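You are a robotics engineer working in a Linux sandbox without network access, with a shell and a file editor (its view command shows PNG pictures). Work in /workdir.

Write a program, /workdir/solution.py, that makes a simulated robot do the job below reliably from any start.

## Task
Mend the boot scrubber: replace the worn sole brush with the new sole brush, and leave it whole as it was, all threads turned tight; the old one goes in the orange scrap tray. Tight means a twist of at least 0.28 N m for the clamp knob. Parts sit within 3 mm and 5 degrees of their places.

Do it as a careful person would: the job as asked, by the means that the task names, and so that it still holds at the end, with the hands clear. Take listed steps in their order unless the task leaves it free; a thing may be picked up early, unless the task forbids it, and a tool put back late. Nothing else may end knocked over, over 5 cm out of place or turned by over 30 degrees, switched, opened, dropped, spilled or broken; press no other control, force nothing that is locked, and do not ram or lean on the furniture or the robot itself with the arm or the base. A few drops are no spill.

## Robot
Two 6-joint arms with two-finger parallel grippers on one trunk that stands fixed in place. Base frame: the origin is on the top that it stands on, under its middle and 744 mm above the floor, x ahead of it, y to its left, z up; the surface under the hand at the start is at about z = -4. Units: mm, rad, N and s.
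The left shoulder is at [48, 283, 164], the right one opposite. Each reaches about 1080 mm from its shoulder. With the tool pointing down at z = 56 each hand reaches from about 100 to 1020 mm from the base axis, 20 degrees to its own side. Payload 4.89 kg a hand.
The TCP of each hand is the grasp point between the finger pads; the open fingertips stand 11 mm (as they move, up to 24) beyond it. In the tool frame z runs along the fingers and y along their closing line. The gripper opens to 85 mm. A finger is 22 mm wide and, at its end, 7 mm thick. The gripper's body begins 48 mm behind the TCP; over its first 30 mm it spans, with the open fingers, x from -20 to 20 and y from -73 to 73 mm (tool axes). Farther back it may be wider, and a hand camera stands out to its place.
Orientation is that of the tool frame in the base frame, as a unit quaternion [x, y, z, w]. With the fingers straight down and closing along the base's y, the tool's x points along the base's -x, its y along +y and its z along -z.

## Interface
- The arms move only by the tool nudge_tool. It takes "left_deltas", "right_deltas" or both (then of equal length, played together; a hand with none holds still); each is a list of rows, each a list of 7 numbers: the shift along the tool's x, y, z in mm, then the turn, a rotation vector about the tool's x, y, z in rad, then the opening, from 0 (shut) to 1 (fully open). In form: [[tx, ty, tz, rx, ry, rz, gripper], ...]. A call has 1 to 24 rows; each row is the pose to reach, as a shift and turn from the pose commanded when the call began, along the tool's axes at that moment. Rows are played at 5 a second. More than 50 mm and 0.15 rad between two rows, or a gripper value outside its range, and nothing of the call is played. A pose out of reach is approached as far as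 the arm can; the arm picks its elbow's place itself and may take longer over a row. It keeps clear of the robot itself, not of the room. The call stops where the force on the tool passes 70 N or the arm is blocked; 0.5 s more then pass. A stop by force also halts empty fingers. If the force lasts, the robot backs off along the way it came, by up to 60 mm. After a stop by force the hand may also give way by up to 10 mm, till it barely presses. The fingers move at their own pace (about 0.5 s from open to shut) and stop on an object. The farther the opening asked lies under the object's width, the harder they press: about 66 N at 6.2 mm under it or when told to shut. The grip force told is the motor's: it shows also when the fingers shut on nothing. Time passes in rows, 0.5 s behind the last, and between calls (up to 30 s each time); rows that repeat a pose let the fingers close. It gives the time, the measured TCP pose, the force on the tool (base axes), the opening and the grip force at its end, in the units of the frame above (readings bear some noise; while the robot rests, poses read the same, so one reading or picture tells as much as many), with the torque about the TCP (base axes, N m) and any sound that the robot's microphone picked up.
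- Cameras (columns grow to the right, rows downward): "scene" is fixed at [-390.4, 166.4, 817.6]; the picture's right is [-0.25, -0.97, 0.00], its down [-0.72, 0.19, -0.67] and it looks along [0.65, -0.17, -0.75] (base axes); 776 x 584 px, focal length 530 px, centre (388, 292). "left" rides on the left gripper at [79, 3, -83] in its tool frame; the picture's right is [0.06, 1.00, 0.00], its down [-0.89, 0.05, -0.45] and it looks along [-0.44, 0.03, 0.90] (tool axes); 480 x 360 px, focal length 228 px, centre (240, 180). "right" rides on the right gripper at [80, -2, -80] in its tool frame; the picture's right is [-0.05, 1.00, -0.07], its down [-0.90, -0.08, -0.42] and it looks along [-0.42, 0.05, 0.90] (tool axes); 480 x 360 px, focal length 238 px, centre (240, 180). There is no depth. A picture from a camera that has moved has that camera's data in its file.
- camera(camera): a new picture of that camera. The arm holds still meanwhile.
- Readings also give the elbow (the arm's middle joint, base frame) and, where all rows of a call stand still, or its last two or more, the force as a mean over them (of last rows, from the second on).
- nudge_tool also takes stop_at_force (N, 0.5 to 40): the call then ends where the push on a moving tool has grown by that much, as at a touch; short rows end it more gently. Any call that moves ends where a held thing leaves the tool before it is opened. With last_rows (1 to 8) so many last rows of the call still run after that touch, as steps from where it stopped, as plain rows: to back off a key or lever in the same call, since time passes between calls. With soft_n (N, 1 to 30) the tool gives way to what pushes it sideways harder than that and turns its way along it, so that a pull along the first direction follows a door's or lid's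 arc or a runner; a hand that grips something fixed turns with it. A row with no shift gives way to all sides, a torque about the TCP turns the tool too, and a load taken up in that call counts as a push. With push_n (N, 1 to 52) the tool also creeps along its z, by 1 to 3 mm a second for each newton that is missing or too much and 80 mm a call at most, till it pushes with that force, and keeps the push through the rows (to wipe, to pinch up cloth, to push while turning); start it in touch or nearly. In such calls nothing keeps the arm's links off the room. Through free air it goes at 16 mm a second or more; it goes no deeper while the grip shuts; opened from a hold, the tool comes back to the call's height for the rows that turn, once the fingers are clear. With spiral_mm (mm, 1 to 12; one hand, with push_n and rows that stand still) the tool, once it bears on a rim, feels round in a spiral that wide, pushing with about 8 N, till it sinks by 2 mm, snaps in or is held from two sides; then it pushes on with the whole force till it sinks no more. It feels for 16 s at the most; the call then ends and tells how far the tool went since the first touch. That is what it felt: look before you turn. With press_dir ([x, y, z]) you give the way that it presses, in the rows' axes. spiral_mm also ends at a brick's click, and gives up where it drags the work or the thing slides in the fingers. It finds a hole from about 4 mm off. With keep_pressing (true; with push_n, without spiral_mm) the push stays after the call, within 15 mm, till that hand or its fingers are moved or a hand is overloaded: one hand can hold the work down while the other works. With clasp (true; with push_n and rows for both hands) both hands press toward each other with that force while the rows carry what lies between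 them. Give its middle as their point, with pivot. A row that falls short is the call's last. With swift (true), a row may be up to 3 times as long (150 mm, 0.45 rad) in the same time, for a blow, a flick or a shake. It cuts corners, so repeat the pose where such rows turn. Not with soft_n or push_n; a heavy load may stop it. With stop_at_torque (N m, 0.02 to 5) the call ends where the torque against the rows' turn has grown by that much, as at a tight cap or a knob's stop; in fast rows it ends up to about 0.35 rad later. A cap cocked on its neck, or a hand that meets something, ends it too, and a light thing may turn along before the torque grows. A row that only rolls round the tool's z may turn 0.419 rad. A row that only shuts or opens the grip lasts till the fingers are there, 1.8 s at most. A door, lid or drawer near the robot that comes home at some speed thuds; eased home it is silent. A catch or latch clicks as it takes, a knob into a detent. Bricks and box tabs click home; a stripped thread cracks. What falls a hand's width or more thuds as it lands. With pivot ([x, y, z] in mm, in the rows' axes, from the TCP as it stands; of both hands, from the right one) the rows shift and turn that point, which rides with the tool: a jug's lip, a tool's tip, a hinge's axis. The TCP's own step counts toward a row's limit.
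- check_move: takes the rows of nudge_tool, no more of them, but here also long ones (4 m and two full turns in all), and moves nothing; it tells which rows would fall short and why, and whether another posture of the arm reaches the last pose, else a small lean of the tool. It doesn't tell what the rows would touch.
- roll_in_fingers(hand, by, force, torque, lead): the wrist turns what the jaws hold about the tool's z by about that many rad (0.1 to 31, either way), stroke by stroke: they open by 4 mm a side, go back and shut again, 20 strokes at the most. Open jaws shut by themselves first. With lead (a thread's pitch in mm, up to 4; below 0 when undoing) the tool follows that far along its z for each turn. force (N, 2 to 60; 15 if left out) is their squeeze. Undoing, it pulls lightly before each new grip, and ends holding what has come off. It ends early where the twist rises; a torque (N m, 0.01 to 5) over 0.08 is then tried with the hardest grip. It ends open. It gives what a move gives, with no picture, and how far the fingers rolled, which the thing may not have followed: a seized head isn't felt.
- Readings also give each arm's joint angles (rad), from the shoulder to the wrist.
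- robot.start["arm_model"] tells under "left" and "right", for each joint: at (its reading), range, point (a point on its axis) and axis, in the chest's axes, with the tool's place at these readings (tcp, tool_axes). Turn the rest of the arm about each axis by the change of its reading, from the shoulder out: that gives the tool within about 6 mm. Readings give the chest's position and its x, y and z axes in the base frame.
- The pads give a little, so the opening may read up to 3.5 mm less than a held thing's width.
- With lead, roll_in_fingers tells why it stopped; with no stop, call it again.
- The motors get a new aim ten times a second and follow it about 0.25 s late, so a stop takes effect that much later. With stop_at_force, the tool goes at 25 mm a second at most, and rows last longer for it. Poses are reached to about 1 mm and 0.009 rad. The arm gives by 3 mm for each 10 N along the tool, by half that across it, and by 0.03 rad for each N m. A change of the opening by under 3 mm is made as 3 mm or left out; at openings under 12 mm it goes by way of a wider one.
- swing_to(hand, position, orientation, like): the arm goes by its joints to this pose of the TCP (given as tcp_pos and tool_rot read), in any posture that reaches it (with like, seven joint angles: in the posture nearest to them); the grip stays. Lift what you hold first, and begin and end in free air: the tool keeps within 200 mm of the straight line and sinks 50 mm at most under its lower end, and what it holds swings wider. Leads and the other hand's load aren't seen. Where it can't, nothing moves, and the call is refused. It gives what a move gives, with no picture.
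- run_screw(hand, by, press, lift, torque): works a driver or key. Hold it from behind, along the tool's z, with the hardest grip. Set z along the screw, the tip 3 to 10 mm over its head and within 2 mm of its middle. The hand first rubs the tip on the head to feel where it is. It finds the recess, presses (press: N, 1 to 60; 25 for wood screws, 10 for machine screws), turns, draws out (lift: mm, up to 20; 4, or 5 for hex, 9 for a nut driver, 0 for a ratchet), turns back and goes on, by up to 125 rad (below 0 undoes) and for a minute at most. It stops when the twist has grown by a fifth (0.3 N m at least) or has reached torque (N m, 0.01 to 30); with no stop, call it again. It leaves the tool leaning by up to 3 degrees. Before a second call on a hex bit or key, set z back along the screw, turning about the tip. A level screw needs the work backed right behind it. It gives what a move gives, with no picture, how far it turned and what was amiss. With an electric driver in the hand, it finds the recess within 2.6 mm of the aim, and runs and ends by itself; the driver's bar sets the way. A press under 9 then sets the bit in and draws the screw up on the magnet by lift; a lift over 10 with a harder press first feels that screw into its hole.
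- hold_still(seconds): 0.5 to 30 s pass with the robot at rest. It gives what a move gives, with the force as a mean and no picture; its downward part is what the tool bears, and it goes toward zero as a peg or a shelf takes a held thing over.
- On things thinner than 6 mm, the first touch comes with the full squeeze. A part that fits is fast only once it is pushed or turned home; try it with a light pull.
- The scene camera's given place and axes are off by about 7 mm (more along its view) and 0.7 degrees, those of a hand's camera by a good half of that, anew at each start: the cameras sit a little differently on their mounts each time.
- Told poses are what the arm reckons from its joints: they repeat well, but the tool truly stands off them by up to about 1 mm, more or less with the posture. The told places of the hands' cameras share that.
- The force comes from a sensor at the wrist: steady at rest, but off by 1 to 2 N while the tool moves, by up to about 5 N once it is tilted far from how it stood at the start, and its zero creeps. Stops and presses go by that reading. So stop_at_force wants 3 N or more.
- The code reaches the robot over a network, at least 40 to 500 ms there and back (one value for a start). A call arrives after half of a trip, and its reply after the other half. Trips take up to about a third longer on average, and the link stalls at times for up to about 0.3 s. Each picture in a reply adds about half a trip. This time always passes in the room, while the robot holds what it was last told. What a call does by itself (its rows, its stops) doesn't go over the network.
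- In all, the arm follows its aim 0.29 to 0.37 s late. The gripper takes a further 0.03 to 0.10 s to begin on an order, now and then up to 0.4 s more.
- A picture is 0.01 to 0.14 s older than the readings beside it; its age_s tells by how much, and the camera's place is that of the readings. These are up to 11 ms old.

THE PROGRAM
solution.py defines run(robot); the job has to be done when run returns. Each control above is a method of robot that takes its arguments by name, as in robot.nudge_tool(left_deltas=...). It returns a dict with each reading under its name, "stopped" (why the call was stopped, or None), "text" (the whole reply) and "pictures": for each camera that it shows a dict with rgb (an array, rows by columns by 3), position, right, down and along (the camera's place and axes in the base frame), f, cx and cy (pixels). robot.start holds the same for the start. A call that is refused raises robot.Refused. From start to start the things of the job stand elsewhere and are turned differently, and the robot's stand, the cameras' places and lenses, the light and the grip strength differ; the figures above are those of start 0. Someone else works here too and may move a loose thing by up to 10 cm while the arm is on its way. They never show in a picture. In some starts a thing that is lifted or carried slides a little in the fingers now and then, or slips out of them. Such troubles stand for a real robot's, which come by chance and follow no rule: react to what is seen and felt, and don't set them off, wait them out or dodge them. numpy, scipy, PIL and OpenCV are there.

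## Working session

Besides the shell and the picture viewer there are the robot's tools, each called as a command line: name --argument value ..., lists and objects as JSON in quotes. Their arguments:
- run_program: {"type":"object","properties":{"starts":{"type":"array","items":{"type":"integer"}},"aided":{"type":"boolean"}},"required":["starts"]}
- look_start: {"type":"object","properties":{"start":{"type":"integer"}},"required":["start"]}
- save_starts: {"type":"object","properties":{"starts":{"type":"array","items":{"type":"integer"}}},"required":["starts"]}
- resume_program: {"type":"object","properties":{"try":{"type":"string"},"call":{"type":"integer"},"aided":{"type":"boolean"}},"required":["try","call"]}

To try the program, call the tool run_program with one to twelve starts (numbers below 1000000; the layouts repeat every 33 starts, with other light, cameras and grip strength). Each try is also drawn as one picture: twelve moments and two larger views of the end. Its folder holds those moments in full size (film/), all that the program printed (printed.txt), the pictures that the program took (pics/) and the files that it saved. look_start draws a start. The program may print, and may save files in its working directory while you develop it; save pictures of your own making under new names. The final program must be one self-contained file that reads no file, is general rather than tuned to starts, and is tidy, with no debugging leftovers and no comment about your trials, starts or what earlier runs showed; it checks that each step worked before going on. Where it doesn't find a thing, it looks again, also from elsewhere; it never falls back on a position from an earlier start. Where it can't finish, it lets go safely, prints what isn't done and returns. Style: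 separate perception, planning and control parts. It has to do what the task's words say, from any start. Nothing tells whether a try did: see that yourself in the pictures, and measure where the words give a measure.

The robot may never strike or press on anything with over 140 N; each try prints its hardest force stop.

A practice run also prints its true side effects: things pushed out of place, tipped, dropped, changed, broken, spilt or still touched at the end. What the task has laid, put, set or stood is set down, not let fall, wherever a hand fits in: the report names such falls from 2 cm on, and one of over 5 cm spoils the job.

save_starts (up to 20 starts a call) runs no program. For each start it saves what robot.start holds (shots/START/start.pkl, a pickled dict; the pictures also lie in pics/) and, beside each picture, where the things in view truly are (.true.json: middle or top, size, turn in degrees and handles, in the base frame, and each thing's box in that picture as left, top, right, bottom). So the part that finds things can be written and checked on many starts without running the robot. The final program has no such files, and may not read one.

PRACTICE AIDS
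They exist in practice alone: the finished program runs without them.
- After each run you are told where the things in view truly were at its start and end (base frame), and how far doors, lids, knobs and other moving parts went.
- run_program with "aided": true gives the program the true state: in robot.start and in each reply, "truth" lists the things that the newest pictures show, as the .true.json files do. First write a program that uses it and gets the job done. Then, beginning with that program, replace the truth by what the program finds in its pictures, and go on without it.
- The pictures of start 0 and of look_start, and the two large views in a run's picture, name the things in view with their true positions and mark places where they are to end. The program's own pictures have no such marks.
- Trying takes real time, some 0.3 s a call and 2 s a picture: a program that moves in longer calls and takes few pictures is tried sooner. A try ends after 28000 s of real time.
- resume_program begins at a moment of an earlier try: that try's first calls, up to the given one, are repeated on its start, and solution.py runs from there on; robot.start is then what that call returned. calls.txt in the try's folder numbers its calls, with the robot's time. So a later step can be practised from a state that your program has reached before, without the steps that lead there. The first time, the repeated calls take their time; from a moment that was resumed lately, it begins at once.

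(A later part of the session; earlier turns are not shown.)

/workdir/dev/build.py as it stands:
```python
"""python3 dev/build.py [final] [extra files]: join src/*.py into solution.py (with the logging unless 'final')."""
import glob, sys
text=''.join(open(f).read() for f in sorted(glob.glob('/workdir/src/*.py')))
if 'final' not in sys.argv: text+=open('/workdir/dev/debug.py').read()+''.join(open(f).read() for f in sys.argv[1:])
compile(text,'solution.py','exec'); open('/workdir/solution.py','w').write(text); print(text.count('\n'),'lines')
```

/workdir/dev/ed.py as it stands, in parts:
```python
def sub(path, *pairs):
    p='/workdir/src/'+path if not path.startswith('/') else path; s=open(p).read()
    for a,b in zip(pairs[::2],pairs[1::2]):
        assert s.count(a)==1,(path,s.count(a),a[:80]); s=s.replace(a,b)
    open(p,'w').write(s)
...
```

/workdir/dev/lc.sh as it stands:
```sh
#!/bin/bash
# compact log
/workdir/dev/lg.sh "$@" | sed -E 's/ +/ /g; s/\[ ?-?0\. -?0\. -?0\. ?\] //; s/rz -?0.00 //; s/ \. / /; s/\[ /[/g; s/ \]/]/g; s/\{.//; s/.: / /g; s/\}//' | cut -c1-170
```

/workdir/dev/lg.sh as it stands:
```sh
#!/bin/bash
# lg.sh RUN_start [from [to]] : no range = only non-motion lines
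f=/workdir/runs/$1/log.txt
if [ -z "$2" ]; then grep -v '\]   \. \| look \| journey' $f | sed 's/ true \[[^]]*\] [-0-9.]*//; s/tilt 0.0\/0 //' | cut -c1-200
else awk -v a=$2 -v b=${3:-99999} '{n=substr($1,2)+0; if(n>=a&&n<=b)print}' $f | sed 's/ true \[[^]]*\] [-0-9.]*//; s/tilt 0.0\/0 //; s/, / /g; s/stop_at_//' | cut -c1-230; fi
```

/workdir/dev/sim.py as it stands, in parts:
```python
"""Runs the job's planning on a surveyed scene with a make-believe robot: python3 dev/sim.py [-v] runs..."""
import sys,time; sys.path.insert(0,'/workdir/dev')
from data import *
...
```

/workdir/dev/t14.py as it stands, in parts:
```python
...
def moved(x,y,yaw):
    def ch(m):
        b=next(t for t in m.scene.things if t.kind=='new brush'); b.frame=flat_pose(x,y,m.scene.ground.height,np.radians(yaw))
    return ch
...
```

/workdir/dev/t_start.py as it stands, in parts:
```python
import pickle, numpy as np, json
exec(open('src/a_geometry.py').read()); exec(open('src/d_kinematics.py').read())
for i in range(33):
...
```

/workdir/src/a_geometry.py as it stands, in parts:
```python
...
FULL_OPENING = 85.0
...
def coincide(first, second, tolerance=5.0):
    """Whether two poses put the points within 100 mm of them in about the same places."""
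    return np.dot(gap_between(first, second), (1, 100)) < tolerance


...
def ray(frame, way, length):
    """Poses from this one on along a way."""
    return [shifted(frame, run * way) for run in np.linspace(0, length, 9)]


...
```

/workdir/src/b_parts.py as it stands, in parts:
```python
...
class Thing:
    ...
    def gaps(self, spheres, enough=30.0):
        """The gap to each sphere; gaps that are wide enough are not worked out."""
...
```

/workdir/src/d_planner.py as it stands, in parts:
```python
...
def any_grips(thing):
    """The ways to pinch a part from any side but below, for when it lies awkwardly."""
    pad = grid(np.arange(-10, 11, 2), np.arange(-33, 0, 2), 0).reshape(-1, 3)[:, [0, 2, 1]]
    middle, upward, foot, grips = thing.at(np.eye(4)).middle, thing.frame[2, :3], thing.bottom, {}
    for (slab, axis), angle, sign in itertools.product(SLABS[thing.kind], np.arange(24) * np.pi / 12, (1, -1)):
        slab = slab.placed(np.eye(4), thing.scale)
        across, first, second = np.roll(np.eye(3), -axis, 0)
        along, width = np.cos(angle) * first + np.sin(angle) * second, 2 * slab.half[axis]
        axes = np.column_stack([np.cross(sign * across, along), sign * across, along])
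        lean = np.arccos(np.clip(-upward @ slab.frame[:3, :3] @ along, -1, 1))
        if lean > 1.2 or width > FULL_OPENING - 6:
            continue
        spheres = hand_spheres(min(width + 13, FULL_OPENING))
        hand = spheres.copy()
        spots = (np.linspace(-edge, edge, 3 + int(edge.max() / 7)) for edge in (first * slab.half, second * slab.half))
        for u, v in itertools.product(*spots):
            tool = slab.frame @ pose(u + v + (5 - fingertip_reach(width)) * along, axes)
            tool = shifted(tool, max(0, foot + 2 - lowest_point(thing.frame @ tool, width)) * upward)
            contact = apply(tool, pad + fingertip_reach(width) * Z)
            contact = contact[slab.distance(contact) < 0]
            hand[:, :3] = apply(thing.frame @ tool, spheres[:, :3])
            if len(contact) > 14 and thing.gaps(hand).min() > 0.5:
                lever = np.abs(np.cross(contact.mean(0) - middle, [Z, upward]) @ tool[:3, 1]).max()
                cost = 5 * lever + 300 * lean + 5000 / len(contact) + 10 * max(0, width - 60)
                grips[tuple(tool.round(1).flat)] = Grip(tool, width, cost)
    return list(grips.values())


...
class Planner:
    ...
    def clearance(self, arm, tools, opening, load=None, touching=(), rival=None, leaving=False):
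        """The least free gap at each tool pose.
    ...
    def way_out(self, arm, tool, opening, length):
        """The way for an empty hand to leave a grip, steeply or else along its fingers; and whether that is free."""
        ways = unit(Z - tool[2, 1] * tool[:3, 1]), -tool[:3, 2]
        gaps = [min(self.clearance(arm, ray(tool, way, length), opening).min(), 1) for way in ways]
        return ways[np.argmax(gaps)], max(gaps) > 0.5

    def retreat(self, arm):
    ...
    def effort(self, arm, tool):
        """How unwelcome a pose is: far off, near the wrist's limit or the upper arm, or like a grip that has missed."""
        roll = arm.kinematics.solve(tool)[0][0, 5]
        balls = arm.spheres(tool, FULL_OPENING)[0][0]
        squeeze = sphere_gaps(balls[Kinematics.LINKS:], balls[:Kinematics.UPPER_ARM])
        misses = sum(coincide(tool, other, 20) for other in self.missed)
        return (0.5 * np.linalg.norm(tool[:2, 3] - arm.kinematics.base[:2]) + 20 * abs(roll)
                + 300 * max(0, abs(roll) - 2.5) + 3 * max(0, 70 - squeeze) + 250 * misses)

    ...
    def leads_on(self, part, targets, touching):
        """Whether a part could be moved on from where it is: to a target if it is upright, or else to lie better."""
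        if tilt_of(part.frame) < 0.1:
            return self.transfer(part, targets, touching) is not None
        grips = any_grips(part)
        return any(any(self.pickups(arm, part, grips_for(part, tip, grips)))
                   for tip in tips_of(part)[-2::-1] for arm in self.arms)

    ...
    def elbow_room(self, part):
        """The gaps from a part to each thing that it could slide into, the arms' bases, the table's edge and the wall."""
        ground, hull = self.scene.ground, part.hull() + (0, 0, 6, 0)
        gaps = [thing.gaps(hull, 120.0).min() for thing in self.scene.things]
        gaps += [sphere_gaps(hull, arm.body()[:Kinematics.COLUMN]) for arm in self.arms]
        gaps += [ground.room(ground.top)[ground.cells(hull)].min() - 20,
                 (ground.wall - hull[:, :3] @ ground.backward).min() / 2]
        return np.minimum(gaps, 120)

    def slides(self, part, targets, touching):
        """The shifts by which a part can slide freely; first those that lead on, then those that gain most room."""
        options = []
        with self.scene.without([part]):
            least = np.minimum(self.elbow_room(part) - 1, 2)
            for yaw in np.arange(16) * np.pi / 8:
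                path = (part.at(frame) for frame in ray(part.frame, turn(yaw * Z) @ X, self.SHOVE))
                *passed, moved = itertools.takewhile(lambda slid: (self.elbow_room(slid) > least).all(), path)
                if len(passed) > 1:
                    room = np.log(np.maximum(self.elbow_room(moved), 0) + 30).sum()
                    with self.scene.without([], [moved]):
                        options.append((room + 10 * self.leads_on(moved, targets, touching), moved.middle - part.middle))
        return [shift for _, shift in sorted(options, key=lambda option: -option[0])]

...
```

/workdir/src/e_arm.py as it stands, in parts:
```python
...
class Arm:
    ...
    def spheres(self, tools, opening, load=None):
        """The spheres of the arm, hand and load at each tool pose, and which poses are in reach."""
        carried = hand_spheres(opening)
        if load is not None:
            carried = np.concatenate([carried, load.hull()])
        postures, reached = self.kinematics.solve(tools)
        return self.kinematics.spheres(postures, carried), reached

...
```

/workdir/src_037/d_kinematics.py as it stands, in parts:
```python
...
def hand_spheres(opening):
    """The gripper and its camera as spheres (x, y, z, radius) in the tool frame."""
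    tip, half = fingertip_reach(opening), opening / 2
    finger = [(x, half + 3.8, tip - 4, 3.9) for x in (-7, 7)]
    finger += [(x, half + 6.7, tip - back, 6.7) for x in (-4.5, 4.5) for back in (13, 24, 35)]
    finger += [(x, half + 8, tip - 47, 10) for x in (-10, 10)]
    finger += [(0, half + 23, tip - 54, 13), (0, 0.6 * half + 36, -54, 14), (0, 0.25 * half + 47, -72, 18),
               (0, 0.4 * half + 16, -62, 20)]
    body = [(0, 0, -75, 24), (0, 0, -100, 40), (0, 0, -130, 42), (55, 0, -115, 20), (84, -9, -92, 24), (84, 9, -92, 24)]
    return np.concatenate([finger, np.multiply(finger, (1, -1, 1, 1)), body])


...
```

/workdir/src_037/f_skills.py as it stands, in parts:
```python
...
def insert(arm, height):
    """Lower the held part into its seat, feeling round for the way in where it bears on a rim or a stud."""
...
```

```bash
cd /workdir; cat > /tmp/e1.py <<'EOF'
import sys; sys.path.insert(0,'/workdir/dev')
from ed import *
sub('d_planner.py',
"""        spheres = hand_spheres(min(width + 13, FULL_OPENING))
        hand = spheres.copy()
""","""        spheres, margin = hand_spheres(min(width + 13, FULL_OPENING)), min(4, (FULL_OPENING - width - 1) / 2)
        hand = spheres.copy()
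""",
"thing.gaps(hand).min() > 0.5:","thing.gaps(hand).min() > margin:",
"""        gaps = [min(self.clearance(arm, ray(tool, way, length), opening).min(), 1) for way in ways]
        return ways[np.argmax(gaps)], max(gaps) > 0.5
""","""        gaps = [self.clearance(arm, ray(tool, way, length), opening) for way in ways]
        best = np.argmax([min(own[1:].min(), 3) for own in gaps])
        return ways[best], gaps[best].min() > 0.5
""",
"misses = sum(coincide(tool, other, 20) for other in self.missed)","misses = sum(coincide(tool, other, reach) for other in self.missed for reach in (20, 60))",
"250 * misses","150 * misses")
EOF
python3 /tmp/e1.py; awk 'length>120 {print FILENAME": "FNR": "length}' src/*.py; cat dev/fr.sh; sed -n 1,60p dev/sim.py; dev/lc.sh 038_start5 295 330
```

```text
src/d_planner.py: 321: 122
src/d_planner.py: 340: 121
#!/bin/bash
# fr.sh FROM TO : rerun the cases that failed in /tmp/falls{1,2}FROM.txt into /tmp/falls{1,2}TO.txt (FROM=all: every case)
export OMP_NUM_THREADS=1 OPENBLAS_NUM_THREADS=1; cd /workdir
for s in ${3:-1 2}; do ids=$([ $1 = all ] || (grep FAIL /tmp/falls$s$1.txt | awk '{print $2}'; echo x)); python3 dev/falls.py run $s $ids > /tmp/falls$s$2.txt 2>&1 & done; wait
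for s in ${3:-1 2}; do grep $([ $1 = all ] && echo "-v ^OK" || echo .) /tmp/falls$s$2.txt | sed "s/^/$s:/"'; s/\[neither hand could ta/NG/g; s/ could.*//; s/\[ has not stayed as it/>/g; s/ brush//; s/\[A clamp.*//' | cut -c1-140; done
"""Runs the job's planning on a surveyed scene with a make-believe robot: python3 dev/sim.py [-v] runs..."""
import sys,time; sys.path.insert(0,'/workdir/dev')
from data import *
globals().update(load_src()); import sol
V='-v' in sys.argv; np.set_printoptions(precision=0,suppress=True)
def fake_play(self,tools,openings=None,**o):
    op=np.broadcast_to(self.opening if openings is None else openings,len(tools)); set_arm(self,tools[-1]); self.opening=float(op[-1])
    self.link.readings[self.side+'_width']=max(self.opening,self.grip.width if self.part else 0); ST['rows']+=len(tools)
    assert self.kinematics.solve(tools)[1].all(),'out of reach'
    return {'stopped':None}
sol.Arm.play=fake_play
def fake_squeeze(arm,grip): arm.opening=0.; arm.link.readings[arm.side+'_width']=grip.width
sol.squeeze=fake_squeeze
sol.lower_onto=lambda arm,h,*a:arm.play([shifted(arm.aim,(h-arm.aim[2,3])*Z)]) and True
sol.insert=lambda arm,h:sol.lower_onto(arm,h)
sol.KnobTurner.undo=sol.KnobTurner.run_down=lambda s,*a:ST['log'].append('(%.1f)'%(s.yaws[1]-s.yaws[0])) or 0.6
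sol.Mender.look=lambda s,a:None
sol.Mender.find_again=lambda s,t:tilt_of(t.frame)<0.6 and t not in s.scene.assembly and s.scene.add(t,t.laid(np.append(t.middle[:2],s.scene.ground.height),turn(yaw_of(t.frame)*Z)).frame)
sol.Scene.track=lambda *a,**k:True
sol.Scene.track_held=lambda s,v,t,*a:t
_take=sol.Mender.take
def take(s,part,arm,grip): ST['log'].append(f"{part.kind[:2]}:{arm.side[0]}{grip.cost:.0f}".rstrip('0') if grip.cost==0 else f"{part.kind[:2]}:{arm.side[0]}{grip.cost:.0f}"); _take(s,part,arm,grip)
sol.Mender.take=take
_scrap=sol.Mender.scrap
def scrap(s,*a): ST['map']=map_of(s.scene,k=0.3); _scrap(s,*a)
sol.Mender.scrap=scrap
sol.print=lambda *a:ST['log'].append('['+' '.join(map(str,a))+']')
def simulate(run,change=None):
    global ST; ST={'rows':0,'log':[],'map':None}; t=time.time()
    m=Mender.__new__(Mender); m.to_do=[0]*9; recs=pickle.load(open(f'/workdir/runs/{run}/views.pkl','rb'))
    k=next(i for i,r in enumerate(recs) if any(x[0]=='new brush' for x in r['things']))
    m.scene,m.arms,m.planner=planning_of(run,k); m.link=m.arms[0].link
    for p,(_,seat) in zip(m.scene.assembly[1:],SEATS): p.seat=seat
    get=lambda k:next(t for t in m.scene.things if t.kind==k)
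    if change: change(m)
    m.survey=lambda:(get('tray'),get('new brush'))
    try: m.mend(); ok='OK  '
    except (Trouble,AssertionError) as e: ok='FAIL'; ST['log'].append(str(e)); ST['map']=map_of(m.scene,k=0.3)
    print(run,ok,ST['rows'],'rows %.0fs'%(time.time()-t),' '.join(ST['log'])[:400],flush=True); return m,ST
if __name__=='__main__':
    maps=[simulate(r.split('/')[-1])[1]['map'] for r in sys.argv[1:] if r[0]!='-']
    tile(maps,4)
[295 718s] l 1 [-0.1 14. -17.9] g 0 -> [410.2 358.8 199.8] F [0.4 -0.5 1.2] T [-0.28 0.05 0.01] w 38.4 38.7 
[296 718s] look left
[296 718s] held side brush err [1.1 -1.3 0.6] yaw -0.1 tilt 38.1/40 
[296 718s] journey left [277.5 -39.8 237.5] [[1] [1] [2 59 2]] 0.1s
[297 721s] l 11 [137.8 -289.7 -274.9] rz 0.02 g 0 -> [276.9 -40.6 236.2] F [-0.2 0.2 -1.7] T [-0.01 -0.04 -0.01] w 38.4 39.0 
[298 721s] look left
[298 721s] held side brush err [1.7 -1. 0.5] yaw -0.2 tilt 0.5/2 
[298 721s] assembly None base err [0.2 -0.6 0.2] yaw -0.3 len 290.7 sup 0.83 114
[298 721s] track True base err [0.2 -0.6 0.2] yaw -0.3 sup 0.83 114
[299 723s] l 1 [-0.9 0.1 15.4] g 0 -> [277.4 -40.8 220.9] F [-0.6 0.4 -3.1] T [-0.06 -0.1 -0.02] w 38.4 38.4 
[300 724s] l 1 [-0.3 0.5 0.1] g 0 -> [277.7 -39.8 220.3] F [-0.2 -0.3 -2.4] T [0.04 -0.06 -0.02] w 38.4 38.9 
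[301 725s] l 1 [-0. -0.5 -0.5] rz -0.01 g 0 -> [278.2 -40.6 221.0] F [-0.4 0.6 -1.9] T [-0.08 -0.09 -0.02] w 38.4 38.4 
[302 726s] l 1 [0. 0. 2.] g 0 force 12.5 -> [277.9 -40.5 219.0] F [-0.1 -0.1 -1.5] T [0.02 -0.05 -0.01] w 38.4 38.1 
[303 728s] l 7 [0. 0. 13.] g 0 force 10.5 -> [277.9 -40.5 206.3] F [-0.3 0.8 -1.9] T [-0.1 -0.09 -0.01] w 38.4 37.5 
[304 732s] l 18 [0. 0. 85.2] g 0 force 12.5 -> [278.3 -40.5 121.0] F [0.3 0.5 -2.4] T [-0.04 0.0 -0.02] w 38.4 38.1 
[305 735s] l 9 [0. 0. 16.] g 0 force 10.5 -> [278.0 -40.0 112.8] F [0.3 0.6 -3.1] T [-0.07 0.02 -0.01] w 38.4 38.3 stopped 9 (left) F changed by as much as was asked; the
[306 736s] l 2 g 45 -> [278.1 -40.1 113.0] F [0.27 0.53 -1.26] T [-0.08 0.0 -0.01] w 44.8 0.0 
[307 738s] l 5 [-0.8 -0.5 -125.] g 45 -> [278.3 -40.9 237.8] F [-0.2 0.3 -0.7] T [-0.04 -0.08 -0.03] w 44.8 0.1 
[308 738s] look left
[308 738s] assembly None base err [0.2 0.5 0.2] yaw -0.2 len 290.7 sup 0.94 86
[308 738s] track True side brush err [1.8 0.6 -0.] yaw -0.3 sup 0.99 73
[308 738s] journey left [80.9 -172.7 208.7] [[1] [2 61 2] [2 45 2]] 0.3s
[308 738s] journey right [80.9 -172.7 208.7] [[1] [2 79 2] [2 89 2]] 0.1s
[308 738s] PLAN side brush ('right' array([0. 2.6 89.4]) 'cost 251' 'to' array([115.1 -157.2 54.4])) 1.4s
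[308 738s] PRINT HARNESS lay side brush [1.6 0. 0.] True
[308 738s] journey right [80.9 -172.7 208.7] [[1] [2 79 2] [2 89 2]] 0.1s
[309 744s] l 11 [-76.1 399.8 -163.3] rz 0.98 g 45 -> [354.6 358.9 400.6] F [0.6 0.5 -0.2] T [-0.07 0.05 -0.01] w 44.8 0.0 
[310 747s] r 10 [-5.7 331.3 191.3] rz -0.58 g 85 -> [80.1 -172.6 207.0] F [-0.8 -0.6 0.6] T [0.06 -0.13 0.06] w 85.1 0.1 
[311 747s] look right
[311 747s] track True side brush err [-0.1 0.3 0.4] yaw 0.2 sup 0.93 66
[312 749s] r 4 [-53.6 -0.6 88.9] g 51 -> [81.4 -170.2 103.8] F [-0.7 -1.0 1.5] T [0.2 -0.1 0.07] w 51.2 0.0 
[313 750s] r 1 [-0.3 0.3 0.5] g 51 -> [81.6 -170.3 102.8] F [-0.8 -1.2 2.0] T [0.27 -0.11 0.1] w 51.2 0.0 
[314 751s] r 1 [0.1 0.5 -0.4] rz 0.01 g 51 -> [80.9 -169.4 103.9] F [-0.2 -0.8 1.5] T [0.17 -0.04 0.04] w 51.2 0.1 
[315 752s] r 4 [-9.7 0. 16.9] g 51 force 7 -> [80.9 -169.3 83.9] F [-1.1 -0.7 1.6] T [0.14 -0.17 0.1] w 51.2 0.1 
[316 752s] look right
[316 752s] track True side brush err [0. 1.2 0.4] yaw 0.2 sup 0.92 80
[317 756s] r 2 g 0 -> [81.0 -169.3 83.9] F [-0.77 -0.76 2.11] T [0.13 -0.12 0.11] w 38.4 38.2 
[318 757s] r 5 [62.5 0. -108.3] g 0 -> [80.2 -170.4 195.4] F [-0.6 -1.5 0.1] T [0.15 -0.1 0.06] w 0.0 30.8 stopped 5 (right) held thing left the tool; the commanded po
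[318 757s] HARNESS the side brush slipped out of the fingers
[319 758s] r 2 g 8 -> [80.3 -170.4 195.3] F [-0.67 -1.46 0.14] T [0.15 -0.11 0.07] w 8.0 0.0 
[320 762s] r 12 [29.1 -0. -51.2] g 8 force 30 -> [80.1 -170.6 254.1] F [-0.6 -1.4 1.0] T [0.2 -0.11 0.05] w 8.0 0.0 
[320 762s] journey right [73.9 -185.9 208.6] [[1] [1] [2 51 2]] 0.0s
[321 763s] l 1 [1.6 0.3 0.6] g 45 -> [354.2 360.3 399.5] F [-0.6 0.4 -0.1] T [-0.05 -0.13 -0.01] w 44.8 0.1 
[322 765s] r 10 [-9.1 6.3 47.4] rz 1.07 g 85 -> [73.8 -186.0 208.6] F [0.1 0.0 -0.3] T [-0.03 0.01 0.0] w 85.1 0.0 
[323 765s] look right
[323 765s] journey right [121.9 -186.9 208.6] [[1] [1] [2 51 2]] 0.0s
[324 770s] r 17 [-41.2 -23.9 6.2] rz -2.08 g 85 -> [121.9 -187.0 208.6] F [-0.3 -0.1 1.0] T [-0.03 -0.03 -0.01] w 85.1 0.1 
[325 770s] look right
[325 770s] journey right [99. -145. 208.6] [[1] [1] [2 73 2]] 0.0s
[326 775s] r 21 [-19.6 -11.4 0.9] rz 2.45 g 85 -> [111.0 -166.8 210.4] F [-0.4 -0.9 0.4] T [0.1 -0.06 -0.01] w 85.1 0.1 
[327 779s] r 15 [8.5 23.7 1.5] rz 1.75 g 85 -> [99.3 -145.2 208.0] F [-0.6 -1.1 0.9] T [0.14 -0.1 0.03] w 85.1 0.1 
[328 779s] look right
[328 779s] assembly None base err [0.9 0.4 0.2] yaw -0.1 len 290.7 sup 0.94 168
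[328 779s] identify True 3 side brush err [0.2 0.5 0.7] yaw -0.6 tilt 38.4/40 sup 0.93 282 8.8s
[328 779s] PRINT HARNESS now side brush err [0.2 0.5 0.7] yaw -0.6 tilt 38.4/40 [-0.6 -0. 0.8]
[328 779s] PLAN side brush None 0.0s
[328 779s] PLAN side brush None 0.0s
[328 779s] journey left [211.6 -175.3 170.4] [[1] [5 173 2] [2 101 2]] 0.8s
[328 779s] journey right [211.7 -183. 170.] [[1] [1] [2 81 2]] 0.0s
[328 779s] journey right [211.7 -183. 170.] [[1] [1] [2 55 2]] 0.0s
[328 779s] journey right [210.9 -170.8 169.9] [[1] [1] [2 81 2]] 0.0s
[328 779s] journey right [215.5 -182.7 174.7] [[1] [1] [2 81 2]] 0.0s
[328 779s] PLAN side brush ('right' array([0. -1.6 91.1]) 'cost 321' 'to' array([118.8 -175. 29.3])) 3.3s
[328 779s] PRINT HARNESS lay side brush [0. 1.1 0.] True
[328 779s] journey right [215.5 -182.7 174.7] [[1] [1] [2 81 2]] 0.0s
[329 798s] r 21 [-18.5 93.3 31.4] rz -2.58 g 85 -> [192.0 -170.8 180.4] F [-0.7 -1.9 1.7] T [0.3 -0.2 -0.06] w 85.1 0.1 
[330 800s] r 6 [-3.1 -27. -2.3] rz -0.73 g 85 -> [215.4 -182.4 174.8] F [-0.6 -1.9 2.5] T [0.29 -0.25 -0.08] w 85.1 0.0 
```

```bash
cd /workdir; cat > /tmp/e2.py <<'EOF'
import sys; sys.path.insert(0,'/workdir/dev')
from ed import *
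sub('d_planner.py',
'"""The gaps from a part to each thing that it could slide into, the arms\' bases, the table\'s edge and the wall."""',
'"""The gaps from a part to all that it could slide into: things, the arms\' bases, the table\'s edge, the wall."""',
"""                        options.append((room + 10 * self.leads_on(moved, targets, touching), moved.middle - part.middle))
""","""                        worth = room + 10 * self.leads_on(moved, targets, touching)
                    options.append((worth, moved.middle - part.middle))
""")
EOF
python3 /tmp/e2.py; awk 'length>120 {print FILENAME": "FNR": "length}' src/*.py; python3 dev/build.py; export OMP_NUM_THREADS=1 OPENBLAS_NUM_THREADS=1; (timeout 560 python3 dev/sim.py runs/029_* runs/027_start{0,4,7,8,9} > /tmp/s1.txt 2>&1 &  timeout 560 python3 dev/sim.py runs/034_start{31,32} runs/028_* runs/025_start{1,3,6} > /tmp/s2.txt 2>&1; wait); cat /tmp/s1.txt /tmp/s2.txt | sed 's/\[A clamp[^]]*\]//g' | cut -c1-200
```

```text
2157 lines
029_start14 OK   669 rows 28s kn:r (5.6) kn:r (5.6) si:r100 si:r fr:l wo:r ne:r fr:l si:r si:r kn:r (5.6)  kn:r (5.6) 
029_start20 OK   732 rows 18s kn:r (5.6) kn:l (5.6) si:l si:l fr:r wo:l ne:r fr:r si:l si:l kn:l (5.6)  kn:r (5.6) 
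029_start21 OK   685 rows 16s kn:r (5.6) kn:r (5.6) si:r si:r fr:l wo:l ne:r fr:l si:r si:r kn:r (5.6)  kn:r (5.6) 
029_start22 OK   684 rows 33s kn:r (5.6) kn:l (5.6) si:r si:l fr:r wo:r ne:r100 fr:r si:l si:r kn:l (5.6)  kn:r (5.6) 
029_start23 OK   721 rows 12s kn:r (5.6) kn:l (5.6) si:r si:l fr:r wo:l ne:r fr:r si:l si:r kn:l (5.6)  kn:r (5.6) 
029_start24 OK   833 rows 15s kn:r (5.6) kn:r (5.6) si:r si:l fr:r wo:l ne:r fr:r si:l si:r kn:r (5.6)  kn:r (5.6) 
029_start25 OK   668 rows 20s kn:r (5.6) kn:r (5.6) si:l si:l fr:l wo:l ne:r fr:r216 si:l si:r kn:r (5.6)  kn:r (5.6) 
029_start26 OK   698 rows 26s kn:l (5.6) kn:l (5.6) si:r si:l fr:r wo:l ne:r100 fr:r si:l si:r kn:l (5.6)  kn:l (5.6) 
029_start27 OK   717 rows 13s kn:r (5.6) kn:l (5.6) si:r si:l fr:r wo:l ne:r fr:r si:l si:r kn:l (5.6)  kn:r (5.6) 
029_start28 OK   666 rows 14s kn:r (5.6) kn:r (5.6) si:r si:l fr:l wo:l ne:r fr:l si:l si:r kn:r (5.6)  kn:r (5.6) 
029_start29 OK   735 rows 18s kn:r (5.6) kn:l (5.6) si:r si:l fr:r96 wo:l ne:r fr:r96 si:l si:r kn:l (5.6)  kn:r (5.6) 
029_start30 OK   793 rows 19s kn:l (5.6) kn:r (5.6) si:r si:l fr:l wo:l ne:r fr:l si:l si:r kn:r (5.6)  kn:l (5.6) 
027_start0 OK   714 rows 19s kn:r (5.6) kn:r (5.6) si:r si:l fr:r wo:l ne:r100 fr:r si:l si:r kn:r (5.6)  kn:r (5.6) 
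027_start4 OK   648 rows 14s kn:r (5.6) kn:l (5.6) si:r si:r fr:r96 wo:l ne:r100 fr:r96 si:l si:r kn:l (5.6)  kn:r (5.6) 
027_start7 OK   666 rows 16s kn:r (5.6) kn:l (5.6) si:r si:r fr:l wo:l ne:r fr:l si:r si:r kn:l (5.6)  kn:r (5.6) 
027_start8 OK   660 rows 16s kn:r (5.6) kn:l (5.6) si:r si:l fr:l wo:l ne:l fr:l si:l si:r kn:l (5.6)  kn:r (5.6) 
027_start9 OK   646 rows 11s kn:r (5.6) kn:l (5.6) si:r si:l fr:r wo:l ne:r100 fr:r si:l si:r kn:l (5.6)  kn:r (5.6) 
034_start31 OK   766 rows 20s kn:r (5.6) kn:l (5.6) si:r si:l fr:r wo:l ne:r200 fr:r si:l si:r kn:l (5.6)  kn:r (5.6) 
034_start32 OK   714 rows 14s kn:r (5.6) kn:l (5.6) si:r si:r fr:l wo:l ne:r fr:l si:r si:r kn:l (5.6)  kn:r (5.6) 
028_start10 OK   641 rows 15s kn:r (5.6) kn:r (5.6) si:r si:r fr:l wo:r ne:l200 fr:l si:r si:r kn:r (5.6)  kn:r (5.6) 
028_start11 OK   641 rows 17s kn:r (5.6) kn:r (5.6) si:r si:l fr:l wo:l ne:r fr:l si:l si:r kn:r (5.6)  kn:r (5.6) 
028_start12 OK   701 rows 15s kn:r (5.6) kn:l (5.6) si:r si:r fr:l wo:l ne:r fr:l si:r si:r kn:l (5.6)  kn:r (5.6) 
028_start13 OK   720 rows 15s kn:r (5.6) kn:l (5.6) si:r si:l fr:l wo:l ne:l fr:l si:l si:r kn:l (5.6)  kn:r (5.6) 
028_start14 OK   668 rows 28s kn:r (5.6) kn:r (5.6) si:r100 si:r fr:l wo:r ne:r fr:l si:r si:r kn:r (5.6)  kn:r (5.6) 
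028_start15 OK   687 rows 18s kn:r (5.6) kn:l (5.6) si:l si:l fr:l wo:l ne:r fr:l si:r si:r kn:l (5.6)  kn:r (5.6) 
028_start16 OK   719 rows 14s kn:r (5.6) kn:l (5.6) si:r si:r fr:l wo:l ne:r fr:l si:r si:r kn:l (5.6)  kn:r (5.6) 
028_start17 OK   667 rows 11s kn:r (5.6) kn:r (5.6) si:r si:l fr:l wo:l ne:r fr:l si:l si:r kn:r (5.6)  kn:r (5.6) 
028_start18 OK   616 rows 14s kn:r (5.6) kn:r (5.6) si:r si:l fr:l wo:l ne:r fr:l si:l si:r kn:r (5.6)  kn:r (5.6) 
028_start19 OK   784 rows 14s kn:r (5.6) kn:l (5.6) si:r si:l fr:r96 wo:l ne:l fr:r96 si:l si:r kn:l (5.6)  kn:r (5.6) 
028_start2 OK   869 rows 16s kn:l (5.6) kn:l (5.6) si:r si:l fr:r wo:l ne:r fr:r si:l si:r kn:l (5.6)  kn:l (5.6) 
028_start5 OK   758 rows 29s kn:r (5.6) kn:l (5.6) si:r si:r fr:l wo:l ne:l fr:l si:r si:r kn:l (5.6)  kn:r (5.6) 
025_start1 OK   675 rows 13s kn:r (5.6) kn:r (5.6) si:r si:l fr:l wo:l ne:r fr:l si:l si:r kn:r (5.6)  kn:r (5.6) 
025_start3 OK   767 rows 23s kn:r (5.6) kn:l (5.6) si:r si:l fr:l96 wo:l ne:l fr:l96 si:l si:r kn:l (5.6)  kn:r (5.6) 
025_start6 OK   818 rows 25s kn:r (5.6) kn:l (5.6) si:r si:l fr:l wo:r ne:l200 fr:l si:r si:r kn:l (5.6)  kn:r (5.6) 
```

```bash
cd /workdir; timeout 1500 dev/fr.sh all _y "3 4"; grep -c ^OK /tmp/falls3_y.txt /tmp/falls4_y.txt; wc -l /tmp/falls[34]_y.txt
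```

```text
Still running in the background as job /tmp/bash_jobs.1000/a0308da001c4 (pid 12637).
```

```bash
cat /tmp/bash_jobs.1000/a0308da001c4/stdout
```

```text
/tmp/falls3_y.txt:70
/tmp/falls4_y.txt:70
   70 /tmp/falls3_y.txt
   70 /tmp/falls4_y.txt
  140 total
```

```bash
cd /workdir; python3 dev/build.py dev/x_lay.py; cp -r src src_039
```

```text
2183 lines
```

run_program --starts '[2,6]' --aided true

```text
start 2: the program ran to its end; ended at 1527 s after 652 calls; force stops 0; side effects: none; picture: runs/039_start2/film.png
truly, at the start (base frame, mm): scrubber base middle [252.0, -19.0, 58.0], turned -79.0 degrees; new sole brush middle [362.0, -215.0, 17.0], turned -161.0 degrees; scraper frame middle [252.0, -19.0, 39.0], turned -79.0 degrees; side brush middle [237.0, 61.0, 64.0], turned -79.0 degrees; side brush middle [268.0, -99.0, 64.0], turned 101.0 degrees; clamp knob middle [233.0, 78.0, 113.0], turned -79.0 degrees; clamp knob middle [271.0, -116.0, 113.0], turned -79.0 degrees; worn sole brush middle [252.0, -19.0, 29.0], turned -79.0 degrees; scrubber leaflet middle [528.0, -5.0, 139.0], turned -73.0 degrees
truly, at the end (base frame, mm): scrubber base middle [252.0, -19.0, 58.0], turned -79.0 degrees; new sole brush middle [253.0, -19.0, 29.0], turned 101.0 degrees; scraper frame middle [252.0, -19.0, 39.0], turned -79.0 degrees; side brush middle [236.0, 61.0, 64.0], turned -79.0 degrees; side brush middle [268.0, -99.0, 64.0], turned 101.0 degrees; clamp knob middle [233.0, 77.0, 113.0], turned 45.0 degrees; clamp knob middle [271.0, -116.0, 113.0], turned 51.0 degrees; worn sole brush middle [273.0, 247.0, 22.0], turned 18.0 degrees; scrap tray middle [272.0, 246.0, 17.0], turned -72.0 degrees
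[172] Trying again: the worn brush slipped out of the fingers.
[203] HARNESS lay new brush [1.2 0.  0. ] False
[225] HARNESS shove frame
[245] HARNESS now frame err [ 0.6  0.3 -0. ] yaw -0.5 tilt 0.0/0 true [454.0, -402.0, 15.0] -1.0 [0. 0. 1.]
[264] HARNESS lay side brush [1.6 0.  0. ] True
[293] HARNESS now side brush err [ 0.9  0.5 -0.3] yaw -0.7 tilt 89.6/90 true [350.0, 449.0, 55.0] -150.0 [-0.  1.  0.]
[293] HARNESS lay side brush [3.1 0.  0. ] True
[323] HARNESS now side brush err [ 1.   0.7 -0.8] yaw 0.3 tilt 178.5/180 true [400.0, 475.0, 36.0] -180.0 [-0.  0. -1.]
[345] Trying again: the side brush has not stayed as it was put.
[395] HARNESS lay side brush [1.6 0.  0. ] True
[427] HARNESS now side brush err [ 0.2 -0.5 -0.9] yaw -0.6 tilt 89.8/90 true [76.0, -175.0, 55.0] 91.0 [-0.  1.  0.]
[427] HARNESS lay side brush [-0.  -1.6 -0. ] True
[457] HARNESS now side brush err [ 0.4 -0.4 -0.4] yaw -135.6 tilt 89.2/90 true [325.0, -351.0, 33.0] 0.0 [ 1. -0.  0.]
[476] Trying again: the side brush has not stayed as it was put.
[508] HARNESS lay knob [1.1 0.  0. ] True
[539] HARNESS now knob err [0.7 0.2 0.3] yaw 0.4 tilt 0.0/0 true [41.0, 191.0, 10.0] -44.0 [0. 0. 1.]
[539] HARNESS lay knob [2.2 0.  0. ] False
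[592] A clamp knob is tightened to 0.73 N m.
[645] A clamp knob is tightened to 0.60 N m.

start 6: the program ran to its end; ended at 1727 s after 589 calls; force stops 0; side effects: none; picture: runs/039_start6/film.png
truly, at the start (base frame, mm): scrubber base middle [259.0, -138.0, 63.0], turned -120.0 degrees; new sole brush middle [256.0, -428.0, 18.0], turned 120.0 degrees; scraper frame middle [259.0, -138.0, 42.0], turned -120.0 degrees; side brush middle [303.0, -62.0, 68.0], turned -120.0 degrees; side brush middle [216.0, -215.0, 68.0], turned 60.0 degrees; clamp knob middle [312.0, -46.0, 123.0], turned 25.0 degrees; clamp knob middle [207.0, -230.0, 121.0], turned -120.0 degrees; worn sole brush middle [259.0, -138.0, 30.0], turned -120.0 degrees; orange scrap tray top [274.0, 140.0, 2.0], turned -87.0 degrees; scrubber leaflet middle [586.0, -139.0, 124.0], turned -93.0 degrees
truly, at the end (base frame, mm): scrubber base middle [258.0, -139.0, 63.0], turned -120.0 degrees; new sole brush middle [258.0, -139.0, 30.0], turned 60.0 degrees; scraper frame middle [259.0, -140.0, 42.0], turned -119.0 degrees; side brush middle [302.0, -63.0, 68.0], turned -119.0 degrees; side brush middle [216.0, -216.0, 68.0], turned 61.0 degrees; clamp knob middle [311.0, -46.0, 121.0], turned 160.0 degrees; clamp knob middle [206.0, -231.0, 121.0], turned -141.0 degrees; worn sole brush middle [272.0, 141.0, 22.0], turned -177.0 degrees; orange scrap tray top [274.0, 140.0, 2.0], turned -87.0 degrees
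[169] HARNESS lay new brush [1.2 0.  0. ] False
[175] Trying again: the fingers met something on their way to the new brush.
[204] HARNESS shove frame
[221] HARNESS now frame err [-0.9  0.1  2.1] yaw -0.2 tilt 0.0/0 true [551.0, 274.0, 15.0] 150.0 [0. 0. 1.]
[241] HARNESS lay side brush [1.6 0.  0. ] True
[269] HARNESS now side brush err [-0.8  0.4  0.2] yaw 0.8 tilt 89.7/90 true [500.0, 199.0, 59.0] -180.0 [-0.  1.  0.]
[269] HARNESS lay side brush [3.1 0.  0. ] True
[299] HARNESS now side brush err [-0.4 -0.1 -0.4] yaw 0.0 tilt 179.7/180 true [526.0, 200.0, 39.0] -90.0 [ 0.  0. -1.]
[316] Trying again: the side brush has not stayed as it was put.
[369] HARNESS lay side brush [1.6 0.  0. ] True
[399] HARNESS now side brush err [-0.1  0.1 -0.6] yaw 1.0 tilt 90.1/90 true [349.0, -377.0, 59.0] 150.0 [-0.  1. -0.]
[399] HARNESS lay side brush [-0.  -1.6 -0. ] True
[418] HARNESS now side brush err [ 0.8  0.1 -0.7] yaw 0.4 tilt 90.1/90 true [349.0, -378.0, 59.0] 151.0 [-0.  1. -0.]
[465] HARNESS lay knob [1.1 0.  0. ] True
[497] HARNESS now knob err [-0.1  0.4  2.1] yaw 0.7 tilt 0.0/0 true [279.0, 274.0, 10.0] -37.0 [0. 0. 1.]
[497] HARNESS lay knob [2.2 0.  0. ] False
[536] A clamp knob is tightened to 0.60 N m.
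[582] A clamp knob is tightened to 0.60 N m.
```

```bash
cd /workdir; dev/lc.sh 039_start6 165 190 | grep -v journey; dev/lc.sh 039_start6 399 418 | grep -v journey; python3 dev/build.py
```

```text
[165 487s] r 8 [-9.2 -0. 35.8] g 0 force 7.5 -> [277.5 141.1 37.0] F [1.0 -0.4 -0.3] T [0.03 0.11 0.02] w 52.5 45.4 
[166 490s] r 10 [-4.5 -0. 17.4] g 0 force 5.5 -> [277.9 141.2 29.4] F [1.2 -0.5 0.7] T [0.07 0.02 0.0] w 52.5 45.4 stopped 7 (right) F changed by as much as was asked; th
[167 492s] r 2 g 59 -> [277.8 141.3 29.4] F [0.99 -0.25 0.33] T [0.03 0.12 0.03] w 59.6 0.0 
[168 494s] r 4 [24.6 -0.1 -96.9] g 59 -> [278.0 140.8 129.3] F [0.8 -0.1 -0.2] T [0.0 0.13 0.0] w 59.6 0.1 
[169 494s] look right
[169 494s] track True worn brush err [0.1 0.5 -2.4] yaw 0.2 sup 0.94 75
[169 494s] PLAN new brush None 0.0s
[169 494s] PLAN new brush None 0.0s
[169 494s] PLAN new brush None 0.0s
[169 494s] PRINT HARNESS lay new brush [1.2 0. 0.] False
[169 494s] PLAN new brush ('left' array([20. 0. 22.9]) 'cost 200' 'to' array([258.6 -137.6 12.1])) 1.1s
[170 502s] r 18 [242.5 -256. -217.3] rz -2.12 g 59 -> [109.1 -125.3 398.7] F [0.6 -0.2 0.2] T [0.03 0.11 0.02] w 59.6 0.1 
[171 507s] l 21 [-618.2 -371.9 196.6] rz 0.05 g 85 -> [387.6 -361.2 200.2] F [-0.1 0.2 -0.9] T [-0.05 0.0 0.01] w 85.1 0.0 
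[172 510s] l 5 [-9.3 -145.1 80.4] rz 0.01 g 85 -> [269.2 -443.7 119.0] F [-0.5 -0.6 -0.1] T [0.07 -0.05 0.0] w 85.1 0.1 
[173 510s] look left
[173 510s] track True new brush err [-0.8 0.1 1.1] yaw 0.0 sup 0.99 127
[174 512s] l 2 [0.7 -4.3 55.3] rz 0.02 g 65 -> [265.6 -445.0 63.8] F [-0.7 0.1 0.2] T [-0.02 -0.1 0.0] w 65.1 0.0 
[175 514s] l 9 [-0. -0. 40.7] g 65 force 7 -> [265.4 -445.0 55.6] F [-0.6 -0.4 0.6] T [-0.02 -0.08 0.0] w 65.1 0.0 stopped 5 (left) F changed by as much as was asked; the
[175 514s] PRINT Trying agai the fingers met something on their way to the new brush.
[176 516s] l 2 g 73 -> [265.4 -445.0 55.7] F [-0.4 -0.06 -0.47] T [0.01 -0.04 0.0] w 73.3 0.0 
[177 520s] l 14 [0.1 0. -70.] g 73 force 30 -> [265.1 -444.7 124.9] F [-0.3 -0.2 -1.1] T [0.01 -0.03 -0.02] w 73.3 0.0 
[178 526s] l 21 [473.9 538.6 -304.6] rz -0.04 g 73 -> [494.9 233.5 432.2] F [-0.7 -0.1 -0.6] T [0.01 -0.09 -0.01] w 73.3 0.1 
[179 528s] l 5 [181. -47.6 34.3] rz -0.02 g 73 -> [358.0 360.2 397.5] F [-0.6 -0.6 -0.6] T [0.1 -0.08 0.0] w 73.3 0.0 
[180 534s] r 21 [344.8 15.8 168.2] rz 2.44 g 85 -> [294.2 -415.5 229.4] F [1.0 -0.3 0.2] T [0.03 0.15 0.01] w 85.1 0.0 
[181 536s] r 2 [-1.4 -29.8 15.5] rz 0.23 g 85 -> [284.7 -444.1 213.7] F [0.9 0.0 0.4] T [-0.03 0.13 0.01] w 85.1 0.1 
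[182 536s] look right
[183 541s] r 16 [49.8 29.2 10.1] rz -2.06 g 85 -> [254.7 -393.9 213.2] F [0.4 -0.2 0.4] T [0.04 0.06 0.05] w 85.1 0.0 
[184 541s] look right
[185 547s] r 21 [5.1 -7.6 0.3] rz 1.94 g 85 -> [262.1 -399.2 214.2] F [0.6 -0.2 0.7] T [0.01 0.11 0.04] w 85.1 0.1 
[186 552s] r 19 [-8.5 -2.3 0.2] rz 1.75 g 85 -> [269.6 -403.8 214.6] F [0.3 -0.4 0.0] T [0.03 0.05 0.03] w 85.1 0.1 
[187 552s] look right
[187 552s] identify True 3 new brush err [-0.2 -0.2 1.1] yaw 0.2 sup 0.98 270 3.0s
[187 552s] PLAN new brush ('right' array([5.1 0. 25.]) 'cost 0' 'to' array([258.6 -137.6 12.1])) 1.0s
[188 560s] r 10 [-30.6 93.5 94.9] rz -1.06 g 85 -> [328.0 -489.2 125.6] F [0.6 0.2 0.2] T [-0.08 0.1 0.03] w 85.1 0.0 
[189 560s] look right
[189 560s] track True new brush err [0.3 -0. 1.1] yaw 0.3 sup 0.98 112
[190 563s] r 3 [-15.5 -0.3 60.] g 65 -> [327.9 -489.2 63.2] F [0.7 0.1 0.4] T [-0.06 0.08 0.03] w 65.1 0.0 
[399 1142s] look right
[399 1142s] identify True 3 side brush err [-0.1 0.1 -0.6] yaw 1.0 tilt 90.1/90 sup 0.91 300 8.5s
[399 1142s] PRINT HARNESS now side brush err [-0.1 0.1 -0.6] yaw 1.0 tilt 90.1/90 [-0. 1. -0.]
[399 1142s] PLAN side brush ('left' array([45.9 -14. 46.1]) 'cost 307' 'to' array([384.7 -420. 19.1])) 0.3s
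[399 1142s] PRINT HARNESS lay side brush [-0. -1.6 -0.] True
[400 1157s] r 21 [141.5 -91. -122.3] rz -2.03 g 85 -> [264.0 -186.2 313.2] F [-0.5 0.0 0.7] T [0.0 -0.04 0.02] w 85.1 0.1 
[401 1162s] r 18 [112. 115.2 -94.7] rz -1.75 g 85 -> [109.8 -123.9 398.9] F [-0.2 0.0 0.9] T [-0.01 -0.01 0.02] w 85.1 0.0 
[402 1168s] l 21 [-583.3 -410.4 227.1] rz -0.46 g 85 -> [334.2 -352.3 172.2] F [0.0 0.7 -0.3] T [-0.09 -0.02 -0.05] w 84.7 0.0 
[403 1169s] l 1 [4.8 -8. 1.4] rz -0.01 g 85 -> [327.6 -356.9 168.8] F [0.0 0.5 -0.7] T [-0.07 -0.06 -0.04] w 84.7 0.0 
[404 1169s] look left
[404 1169s] track True side brush err [1.2 -1. -0.6] yaw -0.4 tilt 90.1/90 sup 0.94 126
[405 1172s] l 1 [8.5 -0.8 19.] rz 0.02 g 45 -> [329.1 -359.5 148.2] F [-0.6 0.3 -0.4] T [-0.06 -0.12 0.0] w 44.8 0.0 
[406 1173s] l 1 [0.5 0.9 -0.2] rz 0.01 g 45 -> [329.1 -358.0 148.4] F [-0.8 -0.1 -0.5] T [0.0 -0.16 0.03] w 44.8 0.1 
[407 1178s] l 21 [52. 0. 89.8] g 45 force 7 -> [328.8 -358.3 66.3] F [-1.1 -0.1 -1.4] T [-0.02 -0.15 0.0] w 45.9 4.8 stopped 19 (left) F changed by as much as was asked; 
[407 1178s] HARNESS the fingers met something on their way to the side brush
[408 1180s] l 2 g 54 -> [329.0 -358.3 67.4] F [-0.46 0.07 -0.85] T [-0.07 -0.11 0.0] w 54.0 0.0 
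[409 1185s] l 21 [-52.5 -0. -90.9] g 54 force 30 -> [329.0 -358.0 172.4] F [-0.3 -0.5 -0.5] T [0.03 -0.09 0.04] w 54.0 0.2 
[410 1188s] l 7 [-17.5 0. -30.3] g 54 force 30 -> [329.0 -357.8 207.5] F [-0.5 0.4 -0.9] T [-0.07 -0.14 -0.02] w 54.0 0.1 
[411 1194s] l 21 [201.2 631.8 -339.4] rz 0.44 g 54 -> [353.3 360.3 401.1] F [0.1 -0.7 -0.5] T [0.08 0.02 0.02] w 54.0 0.0 
[412 1199s] r 21 [320.7 -37.1 185.3] rz 2.68 g 85 -> [326.1 -364.9 214.4] F [-0.1 0.3 1.2] T [-0.04 0.03 0.03] w 85.1 0.0 
[413 1199s] look right
[414 1205s] r 16 [-41.2 -23.9 6.2] rz -2.08 g 85 -> [351.1 -405.6 214.5] F [-0.1 0.8 0.8] T [-0.13 0.05 -0.02] w 85.1 0.0 
[415 1205s] look right
[416 1211s] r 21 [-38.2 -0.4 7.7] rz 2.31 g 85 -> [350.8 -366.7 212.3] F [-0.2 -0.2 0.9] T [0.03 -0.01 0.0] w 85.1 0.0 
[417 1214s] r 8 [10.1 12.7 -3.] rz 0.89 g 85 -> [351.2 -350.8 214.0] F [-0.5 -0.1 0.8] T [0.02 -0.07 0.04] w 85.1 0.0 
[418 1214s] look right
[418 1214s] identify True 3 side brush err [0.8 0.1 -0.7] yaw 0.4 tilt 90.1/90 sup 0.91 303 8.5s
[418 1214s] PRINT HARNESS now side brush err [0.8 0.1 -0.7] yaw 0.4 tilt 90.1/90 [-0. 1. -0.]
[418 1214s] PLAN side brush None 0.0s
[418 1214s] PLAN side brush ('right' array([0. -15.4 88.9]) 'cost 459' 'to' array([392.8 -425. 0.1])) 0.5s
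[418 1214s] leads_on True
[418 1214s] DETOUR side brush left 0 1.4s
2157 lines
```

```bash
cd /workdir; cat > /tmp/e3.py <<'EOF'
import sys; sys.path.insert(0,'/workdir/dev')
from ed import *
sub('d_kinematics.py',
"""    finger += [(x, half + 8, tip - 47, 10) for x in (-10, 10)]
""","""    finger += [(x, y, z, 10) for x in (-10, 10) for y, z in ((half + 8, tip - 47), (0.6 * half, -54))]
""")
EOF
python3 /tmp/e3.py; python3 dev/build.py; rm -rf src_039; cp -r src src_040; (nohup dev/fr.sh all _z "3 4" > /tmp/fr_z.txt 2>&1 &) ; echo started
```

```text
2157 lines
started
```

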